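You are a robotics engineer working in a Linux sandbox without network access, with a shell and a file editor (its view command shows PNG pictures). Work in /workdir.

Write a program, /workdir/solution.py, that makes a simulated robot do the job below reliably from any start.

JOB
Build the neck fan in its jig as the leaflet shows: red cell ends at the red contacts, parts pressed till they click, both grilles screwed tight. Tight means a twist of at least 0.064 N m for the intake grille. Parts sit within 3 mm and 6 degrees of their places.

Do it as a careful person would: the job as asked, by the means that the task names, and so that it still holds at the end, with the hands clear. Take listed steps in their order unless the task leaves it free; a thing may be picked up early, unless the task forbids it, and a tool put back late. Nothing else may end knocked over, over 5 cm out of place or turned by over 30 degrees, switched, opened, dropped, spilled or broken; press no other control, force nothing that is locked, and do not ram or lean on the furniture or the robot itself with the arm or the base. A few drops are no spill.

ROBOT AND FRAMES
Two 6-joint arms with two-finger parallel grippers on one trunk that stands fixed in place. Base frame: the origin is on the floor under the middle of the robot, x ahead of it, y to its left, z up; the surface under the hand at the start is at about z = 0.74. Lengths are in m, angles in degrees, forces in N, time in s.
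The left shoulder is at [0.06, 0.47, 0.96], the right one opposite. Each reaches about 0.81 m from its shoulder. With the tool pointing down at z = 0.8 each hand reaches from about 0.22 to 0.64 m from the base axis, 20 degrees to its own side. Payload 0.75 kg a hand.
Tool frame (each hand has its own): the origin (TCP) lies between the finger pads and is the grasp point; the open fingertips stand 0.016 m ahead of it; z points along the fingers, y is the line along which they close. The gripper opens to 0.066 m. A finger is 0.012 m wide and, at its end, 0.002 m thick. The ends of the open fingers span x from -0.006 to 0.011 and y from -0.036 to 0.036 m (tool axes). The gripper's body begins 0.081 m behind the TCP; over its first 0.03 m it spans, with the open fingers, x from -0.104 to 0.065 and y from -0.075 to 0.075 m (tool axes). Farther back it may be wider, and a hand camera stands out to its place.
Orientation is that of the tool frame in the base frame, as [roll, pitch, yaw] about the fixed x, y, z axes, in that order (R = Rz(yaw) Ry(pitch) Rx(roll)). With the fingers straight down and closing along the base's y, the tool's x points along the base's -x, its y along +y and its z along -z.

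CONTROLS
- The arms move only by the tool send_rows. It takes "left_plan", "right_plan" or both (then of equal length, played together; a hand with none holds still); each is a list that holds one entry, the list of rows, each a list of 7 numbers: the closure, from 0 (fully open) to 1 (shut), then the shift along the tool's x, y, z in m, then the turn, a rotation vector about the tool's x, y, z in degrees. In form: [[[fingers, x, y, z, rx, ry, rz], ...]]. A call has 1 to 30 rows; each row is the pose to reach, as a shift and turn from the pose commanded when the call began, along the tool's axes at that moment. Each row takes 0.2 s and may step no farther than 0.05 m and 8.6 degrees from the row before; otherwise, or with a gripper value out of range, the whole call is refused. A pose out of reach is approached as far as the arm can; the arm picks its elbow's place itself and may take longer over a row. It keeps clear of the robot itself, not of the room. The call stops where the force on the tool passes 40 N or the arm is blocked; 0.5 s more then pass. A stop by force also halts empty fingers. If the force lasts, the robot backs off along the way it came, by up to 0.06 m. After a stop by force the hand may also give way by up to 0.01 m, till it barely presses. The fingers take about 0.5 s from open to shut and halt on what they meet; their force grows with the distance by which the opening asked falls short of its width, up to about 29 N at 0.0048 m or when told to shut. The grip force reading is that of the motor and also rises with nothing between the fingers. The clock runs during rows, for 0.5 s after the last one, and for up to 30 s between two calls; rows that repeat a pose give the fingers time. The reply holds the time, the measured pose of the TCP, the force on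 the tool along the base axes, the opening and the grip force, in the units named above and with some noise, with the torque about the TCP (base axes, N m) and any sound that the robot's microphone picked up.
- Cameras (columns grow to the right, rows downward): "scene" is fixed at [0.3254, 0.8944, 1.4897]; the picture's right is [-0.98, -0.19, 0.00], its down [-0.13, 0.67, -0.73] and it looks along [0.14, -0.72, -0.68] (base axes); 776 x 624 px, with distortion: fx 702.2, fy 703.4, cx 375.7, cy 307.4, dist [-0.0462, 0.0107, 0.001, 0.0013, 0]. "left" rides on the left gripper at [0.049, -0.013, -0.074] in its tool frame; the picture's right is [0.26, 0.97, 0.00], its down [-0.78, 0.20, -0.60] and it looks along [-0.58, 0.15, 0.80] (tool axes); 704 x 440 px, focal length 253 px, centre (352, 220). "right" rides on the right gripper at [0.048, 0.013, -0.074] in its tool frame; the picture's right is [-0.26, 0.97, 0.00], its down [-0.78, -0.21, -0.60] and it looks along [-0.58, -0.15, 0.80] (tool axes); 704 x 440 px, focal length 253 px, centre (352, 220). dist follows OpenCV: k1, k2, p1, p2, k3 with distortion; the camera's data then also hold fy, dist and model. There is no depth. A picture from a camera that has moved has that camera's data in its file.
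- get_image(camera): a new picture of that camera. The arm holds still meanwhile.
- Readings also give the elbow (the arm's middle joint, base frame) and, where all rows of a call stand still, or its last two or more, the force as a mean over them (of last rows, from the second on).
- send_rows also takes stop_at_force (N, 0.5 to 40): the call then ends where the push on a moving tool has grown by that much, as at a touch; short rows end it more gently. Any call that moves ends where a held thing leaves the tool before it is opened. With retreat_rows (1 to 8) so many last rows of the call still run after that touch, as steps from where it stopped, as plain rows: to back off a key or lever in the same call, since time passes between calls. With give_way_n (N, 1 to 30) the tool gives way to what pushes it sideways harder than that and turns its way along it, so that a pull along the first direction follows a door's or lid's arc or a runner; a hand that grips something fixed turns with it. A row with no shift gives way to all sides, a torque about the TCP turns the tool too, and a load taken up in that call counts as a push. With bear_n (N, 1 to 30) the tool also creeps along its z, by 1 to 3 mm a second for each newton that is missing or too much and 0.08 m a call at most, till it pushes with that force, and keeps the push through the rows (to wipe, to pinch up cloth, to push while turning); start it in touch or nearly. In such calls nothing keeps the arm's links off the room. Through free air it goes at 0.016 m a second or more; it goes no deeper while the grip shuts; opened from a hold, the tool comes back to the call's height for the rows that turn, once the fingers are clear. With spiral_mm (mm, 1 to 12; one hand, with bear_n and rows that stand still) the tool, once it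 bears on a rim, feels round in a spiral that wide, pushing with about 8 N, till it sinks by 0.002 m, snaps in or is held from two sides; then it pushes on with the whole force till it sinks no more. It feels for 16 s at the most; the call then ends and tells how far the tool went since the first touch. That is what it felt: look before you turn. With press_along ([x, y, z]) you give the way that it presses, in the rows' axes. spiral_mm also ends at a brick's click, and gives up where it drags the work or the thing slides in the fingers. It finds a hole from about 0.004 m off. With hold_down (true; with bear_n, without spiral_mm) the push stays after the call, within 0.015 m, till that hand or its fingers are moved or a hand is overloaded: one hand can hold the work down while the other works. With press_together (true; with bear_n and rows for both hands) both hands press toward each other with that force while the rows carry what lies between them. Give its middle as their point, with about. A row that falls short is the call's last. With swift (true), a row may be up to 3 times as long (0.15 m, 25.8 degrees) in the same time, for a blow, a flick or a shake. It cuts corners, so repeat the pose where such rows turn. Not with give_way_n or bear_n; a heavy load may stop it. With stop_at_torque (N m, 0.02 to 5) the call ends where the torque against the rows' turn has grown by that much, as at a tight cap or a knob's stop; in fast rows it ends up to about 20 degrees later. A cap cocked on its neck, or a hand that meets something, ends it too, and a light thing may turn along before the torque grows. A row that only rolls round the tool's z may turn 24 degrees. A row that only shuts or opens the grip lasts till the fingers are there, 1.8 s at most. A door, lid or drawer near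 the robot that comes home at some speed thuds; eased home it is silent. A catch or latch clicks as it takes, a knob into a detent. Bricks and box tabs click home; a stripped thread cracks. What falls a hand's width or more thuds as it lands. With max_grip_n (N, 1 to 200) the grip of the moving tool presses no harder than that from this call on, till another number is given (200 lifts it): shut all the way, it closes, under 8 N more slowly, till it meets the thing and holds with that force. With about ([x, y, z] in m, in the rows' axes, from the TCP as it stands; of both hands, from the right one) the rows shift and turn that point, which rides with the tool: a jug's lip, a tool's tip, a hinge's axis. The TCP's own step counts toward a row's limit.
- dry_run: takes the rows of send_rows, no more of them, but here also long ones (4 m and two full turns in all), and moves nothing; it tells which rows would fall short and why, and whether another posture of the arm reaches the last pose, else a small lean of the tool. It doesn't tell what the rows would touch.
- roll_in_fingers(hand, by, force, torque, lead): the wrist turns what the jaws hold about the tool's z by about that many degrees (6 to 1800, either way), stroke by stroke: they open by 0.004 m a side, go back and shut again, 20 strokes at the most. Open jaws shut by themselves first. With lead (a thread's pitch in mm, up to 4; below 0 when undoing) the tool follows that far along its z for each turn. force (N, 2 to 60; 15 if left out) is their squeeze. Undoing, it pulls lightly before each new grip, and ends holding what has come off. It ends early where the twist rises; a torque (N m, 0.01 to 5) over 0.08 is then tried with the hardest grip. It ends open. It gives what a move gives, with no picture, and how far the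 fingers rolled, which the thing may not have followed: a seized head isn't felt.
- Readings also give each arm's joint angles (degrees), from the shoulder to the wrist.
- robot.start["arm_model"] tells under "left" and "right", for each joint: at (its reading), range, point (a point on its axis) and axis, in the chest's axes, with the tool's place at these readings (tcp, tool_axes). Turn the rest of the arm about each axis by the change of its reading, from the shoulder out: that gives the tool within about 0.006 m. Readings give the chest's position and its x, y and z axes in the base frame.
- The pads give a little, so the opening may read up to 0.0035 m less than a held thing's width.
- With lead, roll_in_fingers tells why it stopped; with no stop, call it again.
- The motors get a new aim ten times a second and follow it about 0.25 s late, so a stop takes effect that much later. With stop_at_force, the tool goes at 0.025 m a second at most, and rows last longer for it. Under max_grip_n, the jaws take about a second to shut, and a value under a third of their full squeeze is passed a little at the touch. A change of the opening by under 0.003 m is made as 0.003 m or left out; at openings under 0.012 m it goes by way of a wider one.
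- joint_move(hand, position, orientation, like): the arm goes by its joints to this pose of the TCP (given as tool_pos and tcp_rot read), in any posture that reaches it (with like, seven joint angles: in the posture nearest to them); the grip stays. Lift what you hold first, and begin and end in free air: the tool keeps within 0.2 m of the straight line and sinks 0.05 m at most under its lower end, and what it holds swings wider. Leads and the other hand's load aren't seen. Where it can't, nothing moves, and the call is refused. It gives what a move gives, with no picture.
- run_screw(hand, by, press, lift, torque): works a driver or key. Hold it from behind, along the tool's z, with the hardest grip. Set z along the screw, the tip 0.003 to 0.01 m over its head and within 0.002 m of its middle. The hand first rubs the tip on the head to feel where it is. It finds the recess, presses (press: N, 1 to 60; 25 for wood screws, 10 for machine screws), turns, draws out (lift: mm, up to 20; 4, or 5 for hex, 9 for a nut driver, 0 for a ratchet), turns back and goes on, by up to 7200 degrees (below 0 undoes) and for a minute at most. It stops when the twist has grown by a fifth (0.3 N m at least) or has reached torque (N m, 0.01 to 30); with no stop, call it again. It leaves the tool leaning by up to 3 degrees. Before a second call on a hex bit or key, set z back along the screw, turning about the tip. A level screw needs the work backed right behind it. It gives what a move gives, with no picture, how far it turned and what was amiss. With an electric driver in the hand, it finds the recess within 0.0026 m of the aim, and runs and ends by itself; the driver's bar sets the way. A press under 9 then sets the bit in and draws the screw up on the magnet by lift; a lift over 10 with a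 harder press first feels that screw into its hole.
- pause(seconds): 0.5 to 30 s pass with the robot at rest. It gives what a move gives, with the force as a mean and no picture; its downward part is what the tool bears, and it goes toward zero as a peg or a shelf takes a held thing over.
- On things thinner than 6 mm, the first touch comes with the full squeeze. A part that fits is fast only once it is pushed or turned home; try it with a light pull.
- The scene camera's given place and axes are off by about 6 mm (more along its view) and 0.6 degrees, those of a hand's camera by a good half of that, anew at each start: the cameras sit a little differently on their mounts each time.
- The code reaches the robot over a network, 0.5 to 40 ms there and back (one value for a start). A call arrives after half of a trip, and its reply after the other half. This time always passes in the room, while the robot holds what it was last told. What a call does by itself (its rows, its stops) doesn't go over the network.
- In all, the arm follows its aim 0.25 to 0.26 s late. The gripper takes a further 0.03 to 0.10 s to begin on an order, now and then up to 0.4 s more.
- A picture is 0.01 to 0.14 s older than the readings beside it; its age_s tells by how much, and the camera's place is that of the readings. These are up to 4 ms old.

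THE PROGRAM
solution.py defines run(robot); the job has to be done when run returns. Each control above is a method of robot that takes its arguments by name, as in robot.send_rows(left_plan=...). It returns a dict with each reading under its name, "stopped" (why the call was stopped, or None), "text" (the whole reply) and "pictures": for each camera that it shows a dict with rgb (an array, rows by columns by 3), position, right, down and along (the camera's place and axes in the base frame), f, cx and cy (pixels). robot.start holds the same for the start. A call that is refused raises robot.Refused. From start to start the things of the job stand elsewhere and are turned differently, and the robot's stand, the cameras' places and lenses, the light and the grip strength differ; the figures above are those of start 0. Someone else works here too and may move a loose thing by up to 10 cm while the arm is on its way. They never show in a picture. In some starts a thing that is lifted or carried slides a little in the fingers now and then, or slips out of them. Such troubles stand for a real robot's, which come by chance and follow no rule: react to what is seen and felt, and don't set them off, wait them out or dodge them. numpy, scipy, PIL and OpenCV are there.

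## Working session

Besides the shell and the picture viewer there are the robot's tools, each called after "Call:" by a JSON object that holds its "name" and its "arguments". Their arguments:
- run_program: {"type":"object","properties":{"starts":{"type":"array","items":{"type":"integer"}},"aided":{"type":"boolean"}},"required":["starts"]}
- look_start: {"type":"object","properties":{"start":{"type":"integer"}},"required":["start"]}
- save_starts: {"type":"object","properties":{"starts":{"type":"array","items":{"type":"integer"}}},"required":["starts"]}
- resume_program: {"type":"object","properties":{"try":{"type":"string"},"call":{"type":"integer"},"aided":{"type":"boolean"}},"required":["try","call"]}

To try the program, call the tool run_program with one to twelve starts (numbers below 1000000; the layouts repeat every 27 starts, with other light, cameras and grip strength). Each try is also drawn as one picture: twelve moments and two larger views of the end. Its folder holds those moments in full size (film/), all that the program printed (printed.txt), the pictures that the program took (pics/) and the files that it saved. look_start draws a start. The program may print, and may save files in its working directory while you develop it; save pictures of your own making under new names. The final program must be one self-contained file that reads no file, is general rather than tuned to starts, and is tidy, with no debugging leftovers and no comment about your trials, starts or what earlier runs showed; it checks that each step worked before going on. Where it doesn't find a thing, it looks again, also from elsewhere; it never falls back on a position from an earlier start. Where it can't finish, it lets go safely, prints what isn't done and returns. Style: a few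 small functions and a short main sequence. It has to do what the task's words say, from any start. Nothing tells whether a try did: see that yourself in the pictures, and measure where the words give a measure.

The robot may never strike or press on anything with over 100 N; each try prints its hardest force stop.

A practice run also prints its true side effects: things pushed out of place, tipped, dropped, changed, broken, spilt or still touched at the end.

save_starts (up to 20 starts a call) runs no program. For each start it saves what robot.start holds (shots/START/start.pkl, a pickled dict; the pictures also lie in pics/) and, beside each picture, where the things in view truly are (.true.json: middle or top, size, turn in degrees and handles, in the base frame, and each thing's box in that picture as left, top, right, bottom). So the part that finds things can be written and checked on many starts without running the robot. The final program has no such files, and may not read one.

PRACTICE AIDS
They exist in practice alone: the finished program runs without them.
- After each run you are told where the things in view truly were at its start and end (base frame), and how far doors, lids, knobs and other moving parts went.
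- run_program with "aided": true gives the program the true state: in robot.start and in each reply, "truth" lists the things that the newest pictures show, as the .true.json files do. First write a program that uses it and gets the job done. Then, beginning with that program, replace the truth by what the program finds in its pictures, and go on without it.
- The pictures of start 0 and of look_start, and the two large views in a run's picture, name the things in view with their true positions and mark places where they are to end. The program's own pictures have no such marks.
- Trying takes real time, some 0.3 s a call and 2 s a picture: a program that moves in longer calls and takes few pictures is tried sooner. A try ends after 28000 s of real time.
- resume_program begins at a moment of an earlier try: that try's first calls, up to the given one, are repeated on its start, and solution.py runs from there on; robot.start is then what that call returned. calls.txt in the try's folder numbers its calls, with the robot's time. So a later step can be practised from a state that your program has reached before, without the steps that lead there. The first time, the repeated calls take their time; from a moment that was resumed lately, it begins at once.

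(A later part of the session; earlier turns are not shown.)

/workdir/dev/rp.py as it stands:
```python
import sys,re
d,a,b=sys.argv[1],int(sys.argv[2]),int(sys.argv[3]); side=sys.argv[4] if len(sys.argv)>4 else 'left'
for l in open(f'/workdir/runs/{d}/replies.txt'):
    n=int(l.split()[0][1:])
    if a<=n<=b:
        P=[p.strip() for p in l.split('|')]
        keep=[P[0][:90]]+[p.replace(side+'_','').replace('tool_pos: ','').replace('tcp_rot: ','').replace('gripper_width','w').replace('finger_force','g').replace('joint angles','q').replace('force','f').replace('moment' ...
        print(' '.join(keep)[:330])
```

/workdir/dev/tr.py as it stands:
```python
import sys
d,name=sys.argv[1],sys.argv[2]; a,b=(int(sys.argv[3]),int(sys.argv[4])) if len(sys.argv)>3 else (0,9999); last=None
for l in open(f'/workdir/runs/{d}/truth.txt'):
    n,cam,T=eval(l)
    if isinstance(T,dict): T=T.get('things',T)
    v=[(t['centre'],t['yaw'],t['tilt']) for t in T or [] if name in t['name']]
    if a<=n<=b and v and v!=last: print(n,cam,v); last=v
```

```bash
cd /workdir; python dev/rp.py 045_start136 680 712 left; sed -n 258,285p runs/045_start136/log.txt | cut -c1-260;  python dev/rp.py 045_start135 174 190 left; grep -n -B8 -A6 "pop" runs/042_start118/log.txt | cut -c1-220;  grep -n -B8 -A6 "pop" runs/042_start117/log.txt | cut -c1-220
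```

```text
#680 send_rows [] t: 977.9 [0.5411, 0.0879, 0.7828] [-179.5, 15.8, -177.8] f: [-7.9, 7.1, 3.9] m: [-0.01, 0.0, -0.06] w: 0.0108 g: 32.0 q: [41.9, 58.6, 0.0, 48.8, -12.0, 61.3, 48.7]
#681 send_rows [] t: 978.8 [0.5422, 0.0864, 0.7829] [-179.0, 16.0, -177.6] f: [-3.6, 3.8, 7.0] m: [0.14, 0.08, 0.06] w: 0.0108 g: 32.1 q: [41.8, 58.7, 0.0, 48.8, -11.8, 60.8, 48.7]
#682 send_rows [('spiral_mm', 3), ('bear_n', 9), ('press_along', [0.2772707322592226, 0.02 [0.5424, 0.0893, 0.7826] [-177.1, 16.9, -177.9] f: [4.3, -9.2, 9.3] m: [-0.05, 0.17, -0.04] w: 0.0108 g: 31.8 q: [41.3, 56.4, 0.0, 53.7, -11.3, 56.1, 48.1] the left tool went since the first touch: [0.0002, 0.0028, -0.0002]
#683 send_rows [] t: 996.5 [0.5422, 0.0894, 0.7825] [-177.1, 17.1, -178.5] f: [6.0, -8.7, 11.3] m: [-0.03, 0.05, 0.08] w: 0.0108 g: 32.1 q: [41.3, 56.1, 0.0, 54.2, -11.3, 55.5, 47.6]
#684 send_rows [] t: 997.4 [0.5421, 0.0894, 0.7825] [-177.2, 17.2, -178.9] f: [1.3, -5.0, 11.1] m: [-0.19, -0.15, -0.01] w: 0.0108 g: 31.5 q: [41.3, 56.1, 0.0, 54.4, -11.3, 55.4, 47.2]
#685 send_rows [] t: 998.4 [0.542, 0.0894, 0.7825] [-177.2, 17.1, -178.9] f: [1.8, -5.2, 12.6] m: [-0.23, -0.04, 0.03] w: 0.0108 g: 32.2 q: [41.3, 56.1, 0.0, 54.3, -11.3, 55.5, 47.2]
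#686 send_rows [] t: 999.3 [0.5419, 0.0896, 0.7825] [-177.2, 17.1, -178.9] f: [8.1, -11.7, 14.6] m: [-0.09, 0.04, 0.05] w: 0.0108 g: 31.9 q: [41.3, 56.0, 0.0, 54.5, -11.3, 55.3, 47.2]
#687 send_rows [] t: 1000.2 [0.5413, 0.0895, 0.7817] [-177.2, 17.1, -178.8] f: [3.7, -7.6, 15.7] m: [-0.22, -0.15, -0.05] w: 0.0108 g: 32.4 q: [41.4, 56.1, 0.0, 54.5, -11.4, 55.3, 47.4] heard: snap
#688 send_rows [] t: 1001.8 [0.5413, 0.0892, 0.7817] [-177.3, 17.0, -178.8] f: [0.1, -3.7, 5.5] m: [-0.1, -0.04, 0.0] w: 0.0108 g: 31.8 q: [41.4, 56.2, 0.0, 54.2, -11.3, 55.7, 47.4]
#689 send_rows [('give_way_n', 1)] t: 1003.1 [0.5413, 0.0892, 0.7817] [-177.3, 17.0, -178.8] f: [-1.0, -2.9, 6.7] m: [-0.18, -0.06, 0.01] w: 0.0108 g: 31.5 q: [41.4, 56.2, 0.0, 54.2, -11.3, 55.7, 47.4]
#690 send_rows [] t: 1004.4 [0.5401, 0.0926, 0.7768] [-178.0, 16.3, -178.7] f: [-1.9, -3.0, 4.5] m: [-0.09, 0.0, 0.01] w: 0.0198 g: 2.8 q: [41.2, 56.7, 0.0, 54.1, -11.3, 56.2, 47.4]
#691 send_rows [] t: 1005.7 [0.5398, 0.0928, 0.7767] [-178.1, 16.2, -178.7] f: [1.7, -4.4, 2.5] m: [-0.15, -0.07, -0.04] w: 0.0198 g: 3.1 q: [41.2, 56.7, 0.0, 54.1, -11.3, 56.3, 47.4]
#692 send_rows [] t: 1007.6 [0.5361, 0.0935, 0.7775] [-178.7, 15.3, -178.9] f: [6.3, -8.6, -3.1] m: [-0.17, -0.13, 0.05] w: 0.0198 g: 3.9 q: [41.4, 56.6, 0.0, 54.0, -11.0, 57.6, 47.2] heard: pop
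#693 send_rows [] t: 1013.6 [0.5434, 0.1079, 0.833] [-179.9, 14.8, -178.2] f: [1.0, -2.1, -1.8] m: [-0.04, 0.02, 0.07] w: 0.0187 g: 0.1 q: [40.0, 52.1, 0.0, 51.6, -10.7, 65.5, 45.3]
#694 joint_move [('hand', 'left'), ('position', [0.5399049215665251, 0.08692841762639401,  [0.5337, 0.0879, 0.8331] [179.9, 12.8, 137.8] f: [5.2, -6.1, 0.3] m: [0.07, 0.0, 0.06] w: 0.0187 g: 0.1 q: [38.6, 51.9, 0.0, 51.7, 0.8, 63.7, -3.9]
#695 get_image [('camera', 'left')] taken
#696 send_rows [] t: 1016.5 [0.534, 0.0872, 0.8328] [-179.8, 13.1, 137.7] f: [7.5, -6.3, -1.1] m: [0.09, 0.0, 0.02] w: 0.0036 g: 0.1 q: [38.6, 51.9, 0.0, 51.8, 1.2, 63.3, -4.2]
#697 send_rows [] t: 1018.6 [0.5385, 0.0879, 0.826] [180.0, 14.8, 137.5] f: [3.7, -3.8, -0.2] m: [0.04, 0.03, 0.03] w: 0.0036 g: 0.1 q: [38.3, 51.8, 0.0, 53.7, 1.2, 59.8, -4.8]
#698 send_rows [] t: 1020.5 [0.5426, 0.0864, 0.8249] [-179.8, 16.3, 137.5] f: [0.3, -0.3, 0.7] m: [-0.02, 0.01, -0.03] w: 0.0036 g: 0.0 q: [38.0, 51.8, 0.0, 54.2, 1.7, 57.9, -5.2]
#699 send_rows [] t: 1022.6 [0.5424, 0.0886, 0.8124] [179.8, 16.0, 137.6] f: [0.6, -0.5, 2.3] m: [0.09, 0.02, -0.05] w: 0.0036 g: 0.1 q: [38.0, 52.5, 0.0, 55.2, 1.3, 56.4, -5.0]
#700 send_rows [] t: 1023.6 [0.5391, 0.0889, 0.8065] [-179.4, 15.0, 138.2] f: [-4.7, 3.4, 1.3] m: [0.0, -0.07, -0.04] w: 0.0036 g: 0.0 q: [38.0, 53.0, 0.0, 55.1, 1.9, 56.9, -4.7]
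#701 send_rows [] t: 1024.5 [0.539, 0.0887, 0.8018] [-179.3, 14.9, 138.3] f: [-6.5, 4.6, 1.7] m: [0.05, 0.02, 0.03] w: 0.0036 g: 0.0 q: [38.0, 53.5, 0.0, 55.1, 1.9, 56.6, -4.7]
#702 send_rows [] t: 1025.6 [0.5397, 0.0871, 0.7995] [-179.2, 15.3, 138.0] f: [-4.2, 2.4, 1.8] m: [0.07, 0.05, 0.06] w: 0.0036 g: 0.0 q: [38.0, 53.8, 0.0, 55.0, 2.3, 56.0, -5.2]
#703 send_rows [] t: 1026.6 [0.54, 0.0869, 0.799] [-179.2, 15.4, 138.0] f: [-6.2, 4.2, 1.9] m: [-0.04, -0.04, 0.03] w: 0.0036 g: 0.1 q: [38.0, 53.9, 0.0, 55.0, 2.3, 55.9, -5.3]
#704 send_rows [] t: 1027.6 [0.5403, 0.0883, 0.7969] [-179.6, 15.2, 137.7] f: [-1.0, 0.9, 1.5] m: [0.04, 0.09, -0.07] w: 0.0036 g: 0.1 q: [38.0, 54.1, 0.0, 55.0, 1.9, 55.9, -5.3]
#705 send_rows [] t: 1028.5 [0.5404, 0.0882, 0.7954] [-179.6, 15.2, 137.7] f: [-3.4, 2.8, 0.8] m: [-0.02, 0.03, -0.03] w: 0.0036 g: 0.1 q: [38.0, 54.3, 0.0, 54.9, 1.9, 55.7, -5.3]
#706 send_rows [] t: 1029.4 [0.5405, 0.0862, 0.7952] [-179.1, 15.6, 138.0] f: [0.4, 0.1, 2.0] m: [0.07, 0.05, 0.04] w: 0.0036 g: 0.0 q: [38.0, 54.3, 0.0, 55.0, 2.4, 55.3, -5.3]
#707 send_rows [] t: 1030.3 [0.5398, 0.0875, 0.7911] [-179.3, 15.2, 137.9] f: [-1.9, 1.2, 1.3] m: [-0.03, 0.04, 0.02] w: 0.0036 g: 0.0 q: [38.0, 54.7, 0.0, 55.0, 2.2, 55.3, -5.3]
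#708 send_rows [] t: 1031.3 [0.5402, 0.0873, 0.7908] [-179.4, 15.3, 137.9] f: [-0.2, 0.5, 3.8] m: [0.05, 0.08, -0.05] w: 0.0036 g: 0.1 q: [38.0, 54.7, 0.0, 55.0, 2.1, 55.1, -5.3]
#709 send_rows [] t: 1032.2 [0.5403, 0.0872, 0.7906] [-179.4, 15.4, 137.9] f: [-3.7, 4.4, 6.5] m: [0.11, 0.1, -0.03] w: 0.0036 g: 0.1 q: [38.0, 54.8, 0.0, 55.0, 2.1, 55.0, -5.3]
#710 send_rows [] t: 1033.1 [0.5404, 0.0873, 0.7904] [-179.3, 15.2, 137.9] f: [-7.1, 5.8, 10.0] m: [0.02, 0.02, 0.02] w: 0.0036 g: 0.1 q: [38.0, 54.9, 0.0, 54.7, 2.1, 55.3, -5.3]
#711 send_rows [] t: 1034.0 [0.5406, 0.0874, 0.7903] [-179.4, 15.2, 137.9] f: [-1.1, 1.2, 11.1] m: [0.11, 0.16, -0.03] w: 0.0036 g: 0.1 q: [38.0, 54.9, 0.0, 54.8, 2.1, 55.3, -5.3]
#712 send_rows [] t: 1035.0 [0.5404, 0.0876, 0.79] [-179.4, 15.2, 137.9] f: [-2.6, 2.8, 15.4] m: [0.14, 0.08, 0.01] w: 0.0036 g: 0.1 q: [38.0, 54.9, 0.0, 54.7, 2.1, 55.3, -5.3]
  closed 10.8 11.3 31.8 [ 0.39 -1.82  1.03]
  load 0.72 [-0.84 -0.    0.16 -1.33 -0.18 -0.89] wide 0.72 [-0.86  0.03  0.2  -1.55 -0.18 -1.08] 10.8
  shell 0.69 [-0.2  -0.8   1.3  -0.15  0.37 -0.05] [0.12 0.17 0.45]
    snap 43
   lower 12 1.2/13.1/1 0.2/8.7/1 0.3/6.5/1 0.8/4.0/-0 0.4/-0.5/0 drag 1.6
  load 0.64 [-1.01 -0.02  0.54 -0.76  0.05 -0.13] wide 0.65 [-1.15  0.05  0.95 -1.05  0.4  -0.18] 10.8
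  shell 0.75 [-0.54  0.2   0.77 -0.26  0.6  -0.27] [0.11 0.16 0.37]
    snap 44
   lower 6.5 0.6/5.9/0 0.6/3.9/0 1.9/-0.1/-0 1.3/-0.2/0 0.6/-2.8/-0 drag 1.4
   lower -5 0.6/8.7/-0 0.9/7.7/-0 0.7/6.7/2 1.6/6.9/6 drag 1.4
  touch [ 1.29 -0.98  1.86] [-3.6  3.8  7. ]
  spiral [1.94 1.37 1.71] [ 4.3 -9.2  9.3]
    [ 687 heard: snap ]
  press 0.2/-0.1/11/10 0.2/-0.1/5/10 0.4/-0.1/6/11 0.5/-0.1/14/13 1.1/-0.9/8/14 True
  ease [ 0.1 -3.7  5.5] [-1.  -2.9  6.7] [0. 0. 0.]
    [ 692 heard: pop ]
  shell 0.71 [0.2  0.11 0.12 0.05 0.03 0.16] [0.09 0.12 0.22]
   lower 8 3.1/14.4/1 1.6/8.4/0 1.5/3.7/0 0.5/1.5/0 0.8/1.0/0 1.0/-1.2/-0 drag 1.7
   lower -6 1.0/12.8/-0 0.9/11.3/-1 1.7/11.2/0 0.1/7.0/-0 0.5/6.7/2 0.7/6.5/5 drag 1.5
    [ 713 heard: snap ]
  press 0.1/-0.2/9/8 0.3/-0.3/2/10 0.4/-0.6/4/14 0.7/-1.4/1/14 True
  ease [-3.8  2.9  4. ] [-3.4  2.9  3.3] [ 0.12 -0.22 -0.09]
CK 08 718
== socket cover left FINAL [ 0. 66.] from [112.36 216.51  -0.04] lean 0.17 0.0 width 53.03 t 1047.7 cost 0.34 tilts [0.17 0.  ]
  sight 0.93 0.94 [-0.02  0.16 -0.11  0.02 -0.16 -0.05]
    snap 45
   lower 19.42 0.7/9.3/0 2.1/5.1/-0 1.2/1.5/-1 0.7/-0.3/-1 drag 2.1
  sight 0.92 0.92 [ 0.22 -0.13 -0.16 -0.54 -0.13 -0.05]
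#174 send_rows [] t: 234.8 [0.4233, 0.2308, 0.7715] [179.6, -7.6, 150.3] f: [-1.7, 2.0, 0.8] m: [0.02, 0.0, -0.03] w: 0.0209 g: 33.3 q: [33.3, 37.8, 0.0, 91.9, 0.1, 58.1, 3.4]
#175 send_rows [] t: 235.7 [0.4232, 0.2307, 0.7682] [179.6, -7.7, 150.3] f: [-2.3, 1.7, 1.7] m: [0.13, 0.07, -0.04] w: 0.0209 g: 32.3 q: [33.3, 38.2, 0.0, 91.9, 0.1, 57.7, 3.4]
#176 send_rows [] t: 236.6 [0.4237, 0.2303, 0.7676] [179.6, -7.5, 150.3] f: [-3.7, 2.9, 6.0] m: [0.1, 0.07, -0.02] w: 0.0209 g: 32.6 q: [33.3, 38.2, 0.0, 91.9, 0.1, 57.5, 3.4]
#177 send_rows [] t: 237.6 [0.4238, 0.2303, 0.7674] [179.6, -7.5, 150.3] f: [-4.9, 4.0, 12.2] m: [0.07, 0.13, -0.01] w: 0.0209 g: 33.0 q: [33.3, 38.3, 0.0, 91.8, 0.1, 57.5, 3.4]
#178 send_rows [] t: 238.5 [0.4239, 0.2303, 0.7673] [179.6, -7.6, 150.3] f: [-2.6, 4.4, 14.4] m: [0.15, 0.13, -0.02] w: 0.0209 g: 33.1 q: [33.3, 38.3, 0.0, 91.7, 0.1, 57.6, 3.4]
#179 send_rows [] t: 239.4 [0.4239, 0.2303, 0.7672] [179.6, -7.6, 150.3] f: [-3.4, 4.3, 18.0] m: [0.21, 0.19, 0.05] w: 0.0209 g: 33.3 q: [33.3, 38.4, 0.0, 91.7, 0.1, 57.6, 3.4]
#180 send_rows [] t: 240.4 [0.4243, 0.2301, 0.7664] [179.7, -7.5, 150.3] f: [-4.8, 4.7, 19.7] m: [0.11, -0.01, 0.01] w: 0.0205 g: 32.5 q: [33.3, 38.4, 0.0, 91.8, 0.2, 57.3, 3.4]
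#181 send_rows [] t: 241.3 [0.4243, 0.2302, 0.766] [179.8, -7.6, 150.2] f: [-4.4, 4.0, 20.1] m: [0.24, -0.02, 0.01] w: 0.0205 g: 33.0 q: [33.2, 38.5, 0.0, 91.7, 0.3, 57.5, 3.2] heard: snap
#182 send_rows [] t: 243.0 [0.4244, 0.2301, 0.7662] [179.8, -7.7, 150.3] f: [-1.4, 2.5, 6.7] m: [0.14, -0.19, -0.03] w: 0.0205 g: 33.3 q: [33.2, 38.5, 0.0, 91.6, 0.3, 57.6, 3.2]
#183 send_rows [('give_way_n', 1)] t: 244.3 [0.4244, 0.23, 0.7663] [179.8, -7.6, 150.3] f: [-2.7, 1.8, 5.8] m: [0.16, -0.15, 0.02] w: 0.0205 g: 33.0 q: [33.2, 38.5, 0.0, 91.6, 0.3, 57.6, 3.2]
#184 send_rows [] t: 246.1 [0.4251, 0.2304, 0.7669] [179.6, -7.6, 150.2] f: [1.2, 0.3, 0.2] m: [-0.01, 0.06, -0.05] w: 0.0284 g: 0.1 q: [33.2, 38.5, 0.0, 91.5, 0.1, 57.7, 3.3] heard: pop
#185 send_rows [] t: 247.4 [0.4246, 0.2308, 0.767] [179.7, -7.8, 150.2] f: [1.0, 0.0, -1.1] m: [0.0, -0.07, -0.04] w: 0.0284 g: 0.1 q: [33.2, 38.5, 0.0, 91.5, 0.2, 57.8, 3.3]
#186 send_rows [] t: 249.4 [0.4213, 0.2326, 0.7742] [179.6, -8.8, 150.2] f: [1.8, -1.0, -3.6] m: [-0.03, -0.1, -0.06] w: 0.0284 g: 0.0 q: [33.2, 37.7, 0.0, 91.5, 0.2, 59.7, 3.3]
#187 send_rows [] t: 254.9 [0.4229, 0.2317, 0.8307] [179.7, -7.8, 150.2] f: [-0.7, 0.0, -3.7] m: [-0.01, -0.06, 0.01] w: 0.0284 g: 0.2 q: [33.3, 31.1, 0.0, 90.5, 0.1, 66.2, 3.3]
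#188 joint_move [('hand', 'left'), ('position', [0.4225473091071489, 0.23084477247640253,  [0.4202, 0.2352, 0.8299] [179.5, -0.7, 151.0] f: [5.6, -1.9, -1.4] m: [0.02, 0.03, -0.07] w: 0.0284 g: 0.0 q: [33.3, 26.5, 0.0, 98.6, -0.5, 55.8, 4.5]
#189 get_image [('camera', 'left')] taken
#190 send_rows [] t: 257.3 [0.4198, 0.2355, 0.83] [179.5, -0.8, 151.0] f: [2.7, -1.8, -2.0] m: [-0.04, 0.01, -0.04] w: 0.0126 g: 0.0 q: [33.3, 26.4, 0.0, 98.7, -0.6, 55.8, 4.6]
431-    snap 65
432-   lower 13 5.5/1.1/0 2.3/-0.6/0 drag -3.1
433-  load 0.68 [-2.04  0.05  3.34 -2.08 -5.1  -4.97] wide 0.8 [-4.03 -0.17  6.75 -0.82 -4.76 -9.33] 12.6
434-  shell 0.72 [-0.84  0.43  0.35 -0.23  0.24 -0.49] [0.1  0.17 0.22]
435-    snap 66
436-   lower 7.5 2.6/1.7/0 0.8/3.6/-0 1.0/3.2/1 1.2/4.2/2 1.4/4.3/2 0.3/3.0/3 1.0/1.8/3 0.8/2.7/3 2.0/4.0/6 drag -3.1
437-   lower -5 2.0/16.5/6 drag -3.1
438-  touch [ 1.73  1.05 11.47] [-4.2 -3.2  2.5]
439:    [ 1270 heard: pop, snap ]
440-  spiral [ 0.89 -0.18 -6.75] [-0.6  1.1  3.2]
441-  press True
442-The neck fan is built.
443-wall 2180 cpu 235
401-  stroke 110 did -81.29 [ 46.79  55.69  51.08   7.51  58.74 -24.88] [ -2.11 -66.55  44.52] 46.6 [ 0.6 -0.9  0.7] [ 0.08 -0.17 -0.16] stopped in row 11 (left hand): the torque grew by 
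402-     twist [ 0.01 -0.14  0.08] -82.88 46.6
403-     twist [ 0.13 -0.15  0.08] -85.66 46.6
404-     twist [ 0.12 -0.09  0.17] -88.22 46.6
405-     twist [ 0.14 -0.1   0.13] -90.76 46.6
406-     twist [ 0.14 -0.19  0.07] -93.17 46.6
407-  shell 0.27 [ 1.75  1.45 -0.6  -0.84  0.51 -0.69] [0.29 0.2  0.32]
408-   lower 1.5 2.6/3.1/0 1.6/3.1/0 0.6/3.1/0 0.8/3.0/2 1.3/3.1/0 0.9/6.7/2 1.9/6.6/2 0.4/3.3/1 0.4/3.3/1 1.4/2.9/4 2.0/2.4/8 drag 0.2
409:    [ 1188 heard: pop ]
410-  regrip [  2.75 -64.99  44.42] 46.8
411-    [ 1189 heard: snap ]
412-  stroke 110 did -109.4 [ 44.18  61.3   39.94  13.81  69.83 -56.74] [  1.79 -63.31  44.74] 46.8 [-5.1  5.   3.4] [-0.02 -0.19  0.17] 
413-  shell 0.29 [-0.81  0.36 -2.26 -0.18  0.19 -0.11] [0.33 0.18 0.29]
414-   lower 1.5 3.1/8.5/0 2.0/7.0/1 0.6/6.7/0 0.3/5.8/2 2.6/1.6/0 1.0/0.9/-0 0.9/-0.0/-0 drag 0.5
415-  regrip [ -0.32 -66.05  39.83] 61.9
```

```bash
cd /workdir; for d in runs/04[0-5]*; do [ -f $d/replies.txt ] && echo $d $(grep -o "heard: [a-z, ]*" $d/replies.txt | tr ',' '\n' | sed 's/heard://; s/ //g' | sort | uniq -c | tr '\n' ' ') $(tail -2 $d/log.txt | head -1 | cut -c1-40); done; grep -h "get_image" runs/045*/replies.txt | cut -d' ' -f3- | sort | uniq -c; cat runs/045_start138/calls.txt | sed -n 895,902p | cut -c1-200; ls runs/045_start138 | grep -v snap_ | head -50
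```

```text
runs/040_start30 5 snap
runs/040_start31 6 snap
runs/040_start32 10 snap
runs/040_start33 6 snap
runs/040_start34 1 snap
runs/040_start35 10 snap
runs/040_start36 6 snap
runs/040_start38 10 snap
runs/042_start108 11 snap The neck fan is built.
runs/042_start109 10 snap Not done: grille, pad, button
runs/042_start110 8 snap Not done: socket cover, button cover, gr
runs/042_start116 11 snap The neck fan is built.
runs/042_start117 1 pop 11 snap Not done: pad, button
runs/042_start118 1 pop 11 snap The neck fan is built.
runs/042_start119 8 snap Not done: socket cover, button cover, gr
runs/042_start120 11 snap The neck fan is built.
runs/042_start130 10 snap Not done: button
runs/042_start134 11 snap The neck fan is built.
runs/043_start117 undone ['pad', 'button']
runs/044_start119 1 snap undone ['button cover', 'grille', 'grill
runs/045_start135 1 pop 12 snap The neck fan is built.
runs/045_start136 1 pop 12 snap The neck fan is built.
runs/045_start138 3 pop 13 snap The neck fan is built.
runs/045_start140 11 snap The neck fan is built.
runs/045_start143 11 snap The neck fan is built.
runs/045_start144 11 snap The neck fan is built.
runs/045_start145 11 snap The neck fan is built.
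runs/045_start146 12 snap The neck fan is built.
runs/045_start149 11 snap The neck fan is built.
runs/045_start156 11 snap The neck fan is built.
runs/045_start157 11 snap The neck fan is built.
runs/045_start161 11 snap The neck fan is built.
    900 [('camera', 'left')] taken
    543 [('camera', 'right')] taken
895 1229.5 s send_rows
896 1230.4 s send_rows
897 1231.3 s send_rows
898 1232.3 s send_rows
899 1237.1 s send_rows
900 1238.0 s send_rows
901 1239.0 s send_rows
902 1239.9 s send_rows
calls.txt
ck_00_100.pkl
ck_00_57.pkl
ck_01_175.pkl
ck_02_239.pkl
ck_02_280.pkl
ck_03_334.pkl
ck_03_339.pkl
ck_04_410.pkl
ck_05_460.pkl
ck_05_497.pkl
ck_06_543.pkl
ck_06_586.pkl
ck_07_646.pkl
ck_07_685.pkl
ck_08_742.pkl
ck_09_1090.pkl
ck_09_1206.pkl
ck_09_799.pkl
ck_09_846.pkl
ck_09_963.pkl
ck_10_1319.pkl
ck_10_1360.pkl
ck_11_1514.pkl
ck_12_1672.pkl
ck_12_1719.pkl
ck_13_1780.pkl
film
film.png
hv_342.pkl
hv_348.pkl
log.txt
pics
printed.txt
replies.txt
solution.py
truth.txttail: cannot open 'runs/040_start30/log.txt' for reading: No such file or directory
tail: cannot open 'runs/040_start31/log.txt' for reading: No such file or directory
tail: cannot open 'runs/040_start32/log.txt' for reading: No such file or directory
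tail: cannot open 'runs/040_start33/log.txt' for reading: No such file or directory
tail: cannot open 'runs/040_start34/log.txt' for reading: No such file or directory
tail: cannot open 'runs/040_start35/log.txt' for reading: No such file or directory
tail: cannot open 'runs/040_start36/log.txt' for reading: No such file or directory
tail: cannot open 'runs/040_start38/log.txt' for reading: No such file or directory
```

```bash
cd /workdir; grep -n "heard\|^==" runs/045_start146/log.txt | cut -c1-110; python dev/sm.py 045_start146 | head -5 | cut -c1-400; sed -n 30,75p runs/045_start146/log.txt | cut -c1-250
```

```text
16:== motor right to [-144.  -96.] from [ -47.79 -359.69   -0.7 ] lean 0.06 0.0 width 22.3 t 39.5 cost 2.0 til
31:== motor left FINAL [ 0. 66.] from [-143.23  -93.83    0.  ] lean 8.0 8.0 width 22.3 t 79.5 cost 0.44 tilts
68:    [ 222 heard: snap ]
72:== motor right FINAL [  0. -66.] from [ -68.06 -418.19   -0.48] lean 24.01 24.0 width 22.3 t 149.3 cost 2.6
95:    [ 285 heard: snap ]
99:== impeller right to [-108.  -48.] from [ -84.44 -161.31   -0.57] lean 7.96 8.0 width 44.2 t 394.2 cost 2.1
113:== impeller left FINAL [ 0. 66.] from [-107.8   -46.35    0.  ] lean 0.0 0.0 width 44.2 t 319.4 cost 0.18 
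131:    [ 386 heard: snap ]
135:== impeller right FINAL [  0. -66.] from [   7.98 -192.24   -0.07] lean 24.04 24.0 width 44.2 t 458.6 cost
153:    [ 453 heard: snap ]
157:== cell left FINAL [67.9 66. ] from [-100.3   166.04   14.87] lean 8.17 14.39 width 18.2 t 537.0 cost 2.5 
175:    [ 514 heard: snap ]
180:== cell left FINAL [ 67.9 -66. ] from [-113.28  124.06   14.85] lean 41.61 41.47 width 18.2 t 694.9 cost 1
198:    [ 558 heard: snap ]
203:== switch board right to [-140.81  -53.53] from [  50.55 -259.61   10.16] lean 39.99 38.0 width 23 t 622.4
217:== switch board left FINAL [118.8 -66. ] from [-139.23  -51.78    0.  ] lean 52.0 52.0 width 4.1 t 791.2 c
235:    [ 678 heard: snap ]
239:== charge board right to [-144.  -96.] from [-108.38 -216.93   -0.22] lean 0.16 0.0 width 9.2 t 862.1 cost
253:== charge board left FINAL [118.8  66. ] from [-144.02  -95.8     0.  ] lean 32.0 32.0 width 11.3 t 958.8 
271:    [ 778 heard: snap ]
275:== socket cover left FINAL [ 0. 66.] from [ 62.32 193.92  -0.01] lean 16.03 16.0 width 53.03 t 1091.4 cost
293:    [ 840 heard: snap ]
297:== button cover left FINAL [  0. -66.] from [  2.88 314.98  -0.16] lean 40.12 40.0 width 56.37 t 1169.0 co
311:== button cover left FINAL [  0. -66.] from [-19.94 304.95   0.  ] lean 40.0 40.0 width 56.37 t 1214.8 cos
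329:    [ 921 heard: snap ]
333:== grille right to [-108.    0.] from [ 109.3  -201.73    0.01] lean 24.09 24.0 width 47.2 t 1021.1 cost 3
347:== grille left FINAL [ 0. 66.] from [-106.78    0.92    0.  ] lean 0.0 0.0 width 47.2 t 1302.1 cost 0.22 t
394:== grille right FINAL [  0. -66.] from [ 127.09 -313.99   -0.08] lean 24.03 24.0 width 47.2 t 1357.9 cost 
465:== pad right to [ -96. -240.] from [ 210.88 -310.06   -0.12] lean 48.12 48.0 width 24.2 t 1689.4 cost 33.2
479:== pad left FINAL [185.6   0. ] from [ -94.92 -239.57    0.  ] lean 40.0 40.0 width 24.2 t 2039.1 cost 11.
497:    [ 1510 heard: snap ]
504:== button right to [-120. -144.] from [ -58.04 -301.45    0.84] lean 0.04 0.0 width 14.0 t 2111.4 cost 19.
513:== button right FINAL [118.8 -66. ] from [ -74.89 -297.97    5.16] lean 43.94 52.0 width 14.0 t 2222.9 cos
527:== button right to [-120. -144.] from [ -84.42 -293.86    5.53] lean 1.61 0.0 width 14.0 t 2282.0 cost 20.
541:== button left FINAL [118.8 -66. ] from [-120.49 -143.85    0.  ] lean 48.0 48.0 width 14.0 t 2196.9 cost 
557:    [ 1655 heard: snap ]
##### 045_start146
53 motor R -48,-360,-1>-144,-96 0/0 w22.3 c20.7
91 motor L -143,-94,0>F 8/8 w22.3 c20.7 t(1.3,-1.2,7.8) s(1.7,-1.5,-0.3) P34x s(0.0,-0.5,-0.6) {[ 183 STOPPED stopped in row 2 (left hand): the force on the tool passed its limit at 43 N (the readings are f} P7x lies 0.65 [ 0.45 -0.03  0.77  2.11  2.12 -0.52] P18!
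227 motor R -68,-418,0>F 24/24 w22.3 c20.7 t(0.3,1.0,-0.2) P16!
291 impell R -84,-161,-1>-108,-48 8/8 w44.2 c42.9
  ease [ 0.5  0.9 -2.4] [-0.6  0.9 -2.5] [0.24 0.61 0.99]
== motor left FINAL [ 0. 66.] from [-143.23  -93.83    0.  ] lean 8.0 8.0 width 22.3 t 79.5 cost 0.44 tilts [0. 0.]
  sight 0.84 0.69 [-0.69 -0.31 -1.14  0.04  0.06  0.  ]
    snap 2
   lower 11.74 3.2/5.5/0 1.0/4.5/-1 0.8/1.8/-0 1.2/1.6/0 1.6/1.4/-1 0.5/-1.0/0 drag 1.6
  sight 0.8 0.68 [ 0.27  0.03 -0.48 -0.19 -0.3  -0.  ]
    snap 3
   lower 0.5 0.4/10.7/0 0.4/9.2/0 0.2/6.7/0 0.3/3.9/-0 0.1/1.2/-0 1.4/-1.9/0 1.6/-3.1/-1 0.7/-3.4/-1 drag 1.5
  closed 20.7 22.3 33.0 [ 1.02  0.2  -3.47]
  load 0.73 [-0.57  1.18 -1.03  1.63  0.09 -0.98] wide 0.74 [-0.44  1.08 -1.24  2.13  0.14 -1.51] 20.7
  shell 0.84 [-0.32 -0.04  0.54 -0.08  0.12 -0.16] [0.15 0.13 0.37]
    snap 4
   lower 37 9.3/5.5/-5 3.8/5.8/-5 2.0/6.5/-4 0.7/6.2/-4 1.5/6.2/-2 0.9/5.6/-2 1.0/3.8/0 1.5/1.9/-0 2.2/1.1/-1 0.8/0.4/0 drag 1.55
  load 0.75 [-0.55  1.15 -1.07  1.59  0.16 -0.7 ] wide 0.75 [-0.45  1.07 -1.23  2.07  0.3  -0.81] 20.7
  shell 0.82 [ 0.18  0.09  0.22 -0.05  0.23 -0.09] [0.13 0.11 0.31]
    snap 5
   lower 31.5 0.5/6.3/0 0.8/4.6/0 1.8/0.3/-0 0.6/-1.1/-1 drag 1.55
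   lower 17 0.6/13.4/-1 0.9/10.9/0 0.7/8.7/-0 1.1/7.1/-1 1.4/2.3/0 0.5/0.8/-0 drag 1.4
  load 0.74 [-0.6   1.18 -1.06  1.32 -0.08 -0.13] wide 0.74 [-0.57  1.09 -1.19  1.79 -0.14  1.02] 20.7
  shell 0.81 [ 0.04  0.35  0.57 -0.2   0.19 -0.04] [0.11 0.1  0.24]
    snap 6
   lower 11.5 0.7/6.1/-0 2.4/6.0/1 0.6/0.9/0 0.7/0.6/1 0.6/-0.3/0 drag 1.2
   lower -5 0.6/16.2/0 0.7/13.3/1 1.9/12.9/2 1.8/12.8/5 drag 1.2
  touch [ 1.27 -1.2   7.77] [-0.2  1.4  6.6]
  spiral [ 1.69 -1.52 -0.34] [-0.3  0.5  3.4]
  press 0.0/0.1/4/3 0.1/-0.0/4/4 0.1/-0.0/1/6 0.6/-0.0/3/6 0.5/-0.2/4/11 0.5/-0.2/0/11 0.5/-0.3/3/14 0.5/-0.4/6/17 0.5/-0.4/6/18 0.5/-0.4/2/19 0.6/-0.4/2/22 0.5/-0.5/3/26 0.4/-0.5/7/28 0.4/-0.6/8/31 0.4/-0.6/4/34 False
  ease [-2.7  1.6  8.3] [-2.5  1.8  9.5] [0. 0. 0.]
  spiral [ 0.02 -0.52 -0.55] [ 6.7 -5.4  9.1]
    [ 183 STOPPED stopped in row 2 (left hand): the force on the tool passed its limit at 43 N (the readings are from after the stop); the commanded pose is now the measured one ]
  press 0.1/-0.0/4/9 0.1/-0.0/7/9 0.1/-0.0/2/12 0.2/-0.1/5/14 0.2/-0.1/10/17 0.2/-0.2/11/19 0.2/-0.2/11/20 0.2/-0.2/6/22 0.3/-0.2/9/24 0.3/-0.3/13/26 0.3/-0.3/7/28 0.3/-0.4/7/31 0.4/-0.4/6/32 0.1/0.2/1/4 0.7/0.4/1/2 0.4/0.4/2/3 0.4/0.1/2/6 0.3/0.1/1/
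  ease [ 3.  -1.8  6. ] [ 2.6 -2.2  6. ] [ 0.12 -0.12 -0.  ]
  shell 0.77 [-0.3   0.32  0.18 -0.17  0.14  0.14] [0.11 0.08 0.22]
  lies 0.65 [ 0.45 -0.03  0.77  2.11  2.12 -0.52]
    snap 7
  ease [ 3.6 -2.   4.6] [ 1.7 -0.7  3.1] [-0.   0.   0.1]
  shell 0.78 [0.07 0.77 0.48 0.14 0.07 0.11] [0.1  0.06 0.17]
   lower 8 2.6/8.3/0 1.2/5.0/-0 1.3/2.2/0 0.6/1.6/1 1.3/1.4/0 1.3/0.6/0 1.2/0.4/1 2.2/-0.9/2 1.3/-1.2/1 1.2/-1.3/1 0.7/-1.7/1 drag 0.4
   lower -6 0.7/12.3/1 0.3/10.0/2 0.6/7.1/1 0.3/5.2/2 0.1/5.1/4 1.7/5.0/6 drag 1.6
    [ 222 heard: snap ]
  press 0.2/-0.2/8/11 0.3/-0.3/1/13 0.3/-0.4/1/16 0.2/-1.5/4/18 True
  ease [-6.3  4.5  2.7] [-6.9  5.   1.5] [ 0.31 -0.33  0.  ]
CK 01 227
== motor right FINAL [  0. -66.] from [ -68.06 -418.19   -0.48] lean 24.01 24.0 width 22.3 t 149.3 cost 2.68 tilts [0.02 0.  ]
  sight 0.88 0.79 [-0.57 -0.3  -0.78  0.02  0.04 -0.  ]
    snap 8
   lower 10.39 0.4/9.7/0 0.7/6.3/0 1.0/3.7/1 0.5/2.0/0 0.6/0.5/-1 drag 1.6
```

```bash
cd /workdir; sed -n 479,503p runs/045_start146/log.txt | cut -c1-250; python dev/rp.py 045_start146 1500 1520 left; for s in 146 135 136 138 140; do echo $s; python dev/tr.py 045_start$s pad | tail -2; done; ls start0 start0/pics
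```

```text
== pad left FINAL [185.6   0. ] from [ -94.92 -239.57    0.  ] lean 40.0 40.0 width 24.2 t 2039.1 cost 11.28 tilts [0. 0.]
  sight 0.86 0.98 [-0.97  2.4  -0.03  0.3  -0.27  0.58]
    snap 66
   lower 13.35 1.5/9.1/0 0.7/5.8/0 1.3/1.2/1 1.9/-1.9/0 drag 2.1
  sight 0.85 0.97 [ 0.01  0.04 -0.12 -0.04 -0.14 -0.01]
    snap 67
   lower 0.5 1.9/11.2/0 1.4/7.4/0 2.5/7.2/-0 1.7/5.6/0 1.6/3.9/0 0.7/-0.0/-1 drag 2.5
  closed 24.0 24.2 32.4 [-0.53  0.38  0.28]
  load 0.82 [ 0.12  0.06  0.55 -1.94  1.25  0.86] wide 0.82 [ 0.12  0.06  0.58 -1.95  1.23  0.86] 23.7
  shell 0.75 [-0.34  0.2   0.13  0.09 -0.44 -0.34] [0.2  0.26 0.65]
    snap 68
   lower 13 1.1/7.6/0 1.2/6.3/0 1.0/0.7/0 drag 1.0
  load 0.76 [-0.07  0.08  0.62 -1.96  1.13  0.67] wide 0.76 [-0.05  0.09  0.7  -1.95  1.18  0.7 ] 23.7
  shell 0.71 [-0.1   0.78 -0.21  0.13 -0.33 -0.62] [0.17 0.22 0.42]
    snap 69
   lower 7.5 1.4/6.7/0 2.0/7.8/1 0.7/4.8/0 0.9/2.5/1 1.2/2.1/0 0.6/0.2/-0 drag 1.1
   lower -5 0.6/12.7/-0 0.9/11.6/0 0.2/6.7/1 0.3/6.4/5 drag 1.1
  touch [ 0.09 -0.29  1.37] [-8.2  3.9  5.7]
    [ 1510 heard: snap ]
  press 0.3/0.0/4/6 0.3/-1.2/3/8 0.1/-1.6/7/10 0.7/-1.6/8/11 0.8/-1.6/12/12 2.0/-2.0/3/14 True
  ease [-4.2  2.6  8.4] [-5.1  2.5  7.9] [ 0.08 -0.02  0.  ]
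  shell 0.62 [-1.04 -0.15  0.19 -0.15 -0.2   0.24] [0.18 0.23 0.56]
  lies 0.88 [ 0.24  0.25  0.94  0.32 -0.63  0.17]
    snap 70
CK 13 1517
#1500 send_rows [] t: 2163.6 [0.6757, 0.1237, 0.7908] [-179.4, -39.5, -39.3] f: [-1.3, 1.7, 1.3] m: [-0.01, 0.14, 0.03] w: 0.0237 g: 33.2 q: [27.4, 64.0, 0.0, 44.0, 12.7, 33.6, 160.1]
#1501 send_rows [] t: 2164.6 [0.6754, 0.1251, 0.7889] [-178.9, -39.2, -39.7] f: [2.2, -0.4, 0.8] m: [0.08, 0.1, -0.05] w: 0.0237 g: 32.9 q: [27.4, 64.2, 0.0, 44.0, 12.2, 33.7, 160.2]
#1502 send_rows [] t: 2165.5 [0.6758, 0.1248, 0.7878] [-178.9, -39.3, -39.7] f: [-0.2, 0.6, 1.6] m: [0.02, 0.13, -0.08] w: 0.0237 g: 33.1 q: [27.4, 64.3, 0.0, 44.1, 12.2, 33.4, 160.2]
#1503 send_rows [] t: 2166.4 [0.6748, 0.1247, 0.783] [-179.4, -39.1, -39.2] f: [-4.6, 3.1, 1.8] m: [0.01, -0.07, 0.03] w: 0.0237 g: 32.9 q: [27.4, 64.7, 0.0, 44.1, 12.6, 33.2, 160.2]
#1504 send_rows [] t: 2167.4 [0.6751, 0.1244, 0.7826] [-179.7, -39.2, -39.0] f: [-8.2, 3.9, 5.7] m: [-0.14, 0.09, 0.03] w: 0.0237 g: 32.7 q: [27.4, 64.8, 0.0, 43.9, 12.8, 33.2, 160.2]
#1505 send_rows [] t: 2168.3 [0.6753, 0.1242, 0.7826] [-179.8, -39.2, -38.9] f: [-2.8, 2.5, 6.6] m: [-0.23, 0.24, -0.1] w: 0.0237 g: 32.1 q: [27.4, 65.0, 0.0, 43.7, 12.9, 33.3, 160.2]
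#1506 send_rows [] t: 2169.3 [0.6748, 0.1244, 0.7814] [-179.9, -39.2, -38.7] f: [-2.7, 1.3, 8.9] m: [-0.38, -0.04, 0.02] w: 0.0237 g: 33.1 q: [27.3, 65.0, 0.0, 43.8, 13.0, 33.2, 160.2]
#1507 send_rows [] t: 2170.2 [0.675, 0.1245, 0.781] [-179.8, -39.3, -38.6] f: [6.2, -3.1, 11.1] m: [-0.26, 0.06, 0.0] w: 0.0237 g: 33.1 q: [27.4, 64.9, 0.0, 44.1, 12.9, 32.8, 160.3]
#1508 send_rows [] t: 2171.2 [0.6746, 0.1249, 0.781] [-179.9, -39.1, -38.7] f: [7.5, -3.6, 11.7] m: [-0.27, 0.03, 0.08] w: 0.0237 g: 32.8 q: [27.3, 64.9, 0.0, 44.0, 13.0, 33.1, 160.2]
#1509 send_rows [] t: 2172.1 [0.6746, 0.125, 0.781] [-179.9, -39.2, -38.8] f: [10.3, -5.7, 12.9] m: [-0.32, -0.01, 0.08] w: 0.0237 g: 33.0 q: [27.3, 64.9, 0.0, 44.2, 13.1, 33.0, 160.0]
#1510 send_rows [] t: 2173.1 [0.674, 0.1259, 0.7807] [-179.7, -38.7, -38.8] f: [2.5, -1.1, 15.5] m: [-0.17, -0.22, 0.35] w: 0.0237 g: 33.3 q: [27.3, 64.8, 0.0, 44.0, 12.6, 33.5, 160.4] heard: snap
#1511 send_rows [] t: 2174.6 [0.6742, 0.1258, 0.7806] [-179.6, -38.8, -39.0] f: [-4.2, 2.6, 8.4] m: [0.23, -0.02, 0.26] w: 0.0237 g: 32.9 q: [27.3, 64.9, 0.0, 44.0, 12.8, 33.4, 160.1]
#1512 send_rows [('give_way_n', 1)] t: 2175.9 [0.6743, 0.1258, 0.7806] [-179.7, -38.8, -39.0] f: [-5.1, 2.5, 7.9] m: [0.16, -0.06, 0.21] w: 0.0237 g: 32.7 q: [27.3, 64.9, 0.0, 44.0, 12.8, 33.4, 160.0]
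#1513 send_rows [] t: 2177.9 [0.6741, 0.125, 0.7809] [-179.9, -39.0, -38.8] f: [2.7, -1.6, 0.0] m: [0.07, 0.08, -0.01] w: 0.0318 g: 0.1 q: [27.3, 64.9, 0.0, 44.0, 13.1, 33.3, 159.9]
#1514 send_rows [] t: 2179.2 [0.6725, 0.1275, 0.7759] [-179.3, -38.4, -39.3] f: [9.3, -4.6, 3.1] m: [-0.01, 0.17, 0.0] w: 0.0318 g: 0.1 q: [27.3, 64.9, 0.0, 44.8, 12.5, 33.0, 159.9]
#1515 send_rows [] t: 2181.6 [0.6675, 0.1273, 0.7767] [179.3, -36.8, -38.4] f: [3.4, -1.8, -2.7] m: [-0.03, 0.01, 0.08] w: 0.0318 g: 0.1 q: [27.4, 64.7, 0.0, 44.4, 12.6, 35.4, 160.7]
#1516 send_rows [] t: 2187.5 [0.6711, 0.1255, 0.8375] [-179.7, -38.1, -39.3] f: [0.0, 0.3, -3.2] m: [-0.06, -0.05, -0.02] w: 0.0318 g: 0.0 q: [27.4, 59.1, 0.0, 44.0, 10.9, 39.8, 162.2]
#1517 get_image [('camera', 'left')] taken
#1518 send_rows [] t: 2192.7 [0.6718, 0.1251, 0.84] [-179.6, -38.3, -39.3] f: [1.8, -0.2, -2.7] m: [-0.07, -0.07, -0.03] w: 0.0318 g: 0.2 q: [27.5, 59.0, 0.0, 43.9, 10.9, 39.8, 162.2]
#1519 joint_move [('hand', 'left'), ('position', [0.6033678267734661, 0.21451803440997147, [0.6006, 0.2139, 0.8926] [-162.2, -15.5, -88.7] f: [7.6, -3.4, -1.1] m: [-0.07, -0.06, 0.06] w: 0.0318 g: 0.0 q: [23.4, 38.4, 0.0, 67.6, 7.7, 51.6, 113.4]
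#1520 joint_move [('hand', 'left'), ('position', [0.4902851027936349, 0.3086155624543211,  [0.4899, 0.3063, 0.9555] [-168.9, 1.3, -133.2] f: [5.4, -2.0, -0.6] m: [-0.07, -0.03, 0.06] w: 0.0318 g: 0.0 q: [19.4, 14.9, 0.0, 91.1, 3.7, 63.4, 64.6]
146
1496 left [([0.687, 0.069, 0.783], -90.0, 0)]
1517 left [([0.688, 0.071, 0.769], -90.0, 0)]
135
1421 left [([0.587, 0.17, 0.781], -90.0, 1)]
1442 left [([0.588, 0.169, 0.77], -90.0, 0)]
136
1272 right [([0.589, 0.018, 0.78], -91.0, 1)]
1295 right [([0.588, 0.019, 0.77], -91.0, 0)]
138
1753 left [([0.638, 0.021, 0.781], -90.0, 1)]
1780 left [([0.638, 0.021, 0.77], -90.0, 0)]
140
1072 left [([0.59, 0.17, 0.782], -90.0, 0)]
1097 left [([0.588, 0.17, 0.77], -90.0, 0)]
start0:
pics

start0/pics:
000_left.json
000_left.png
000_right.json
000_right.png
000_scene.json
000_scene.png
```

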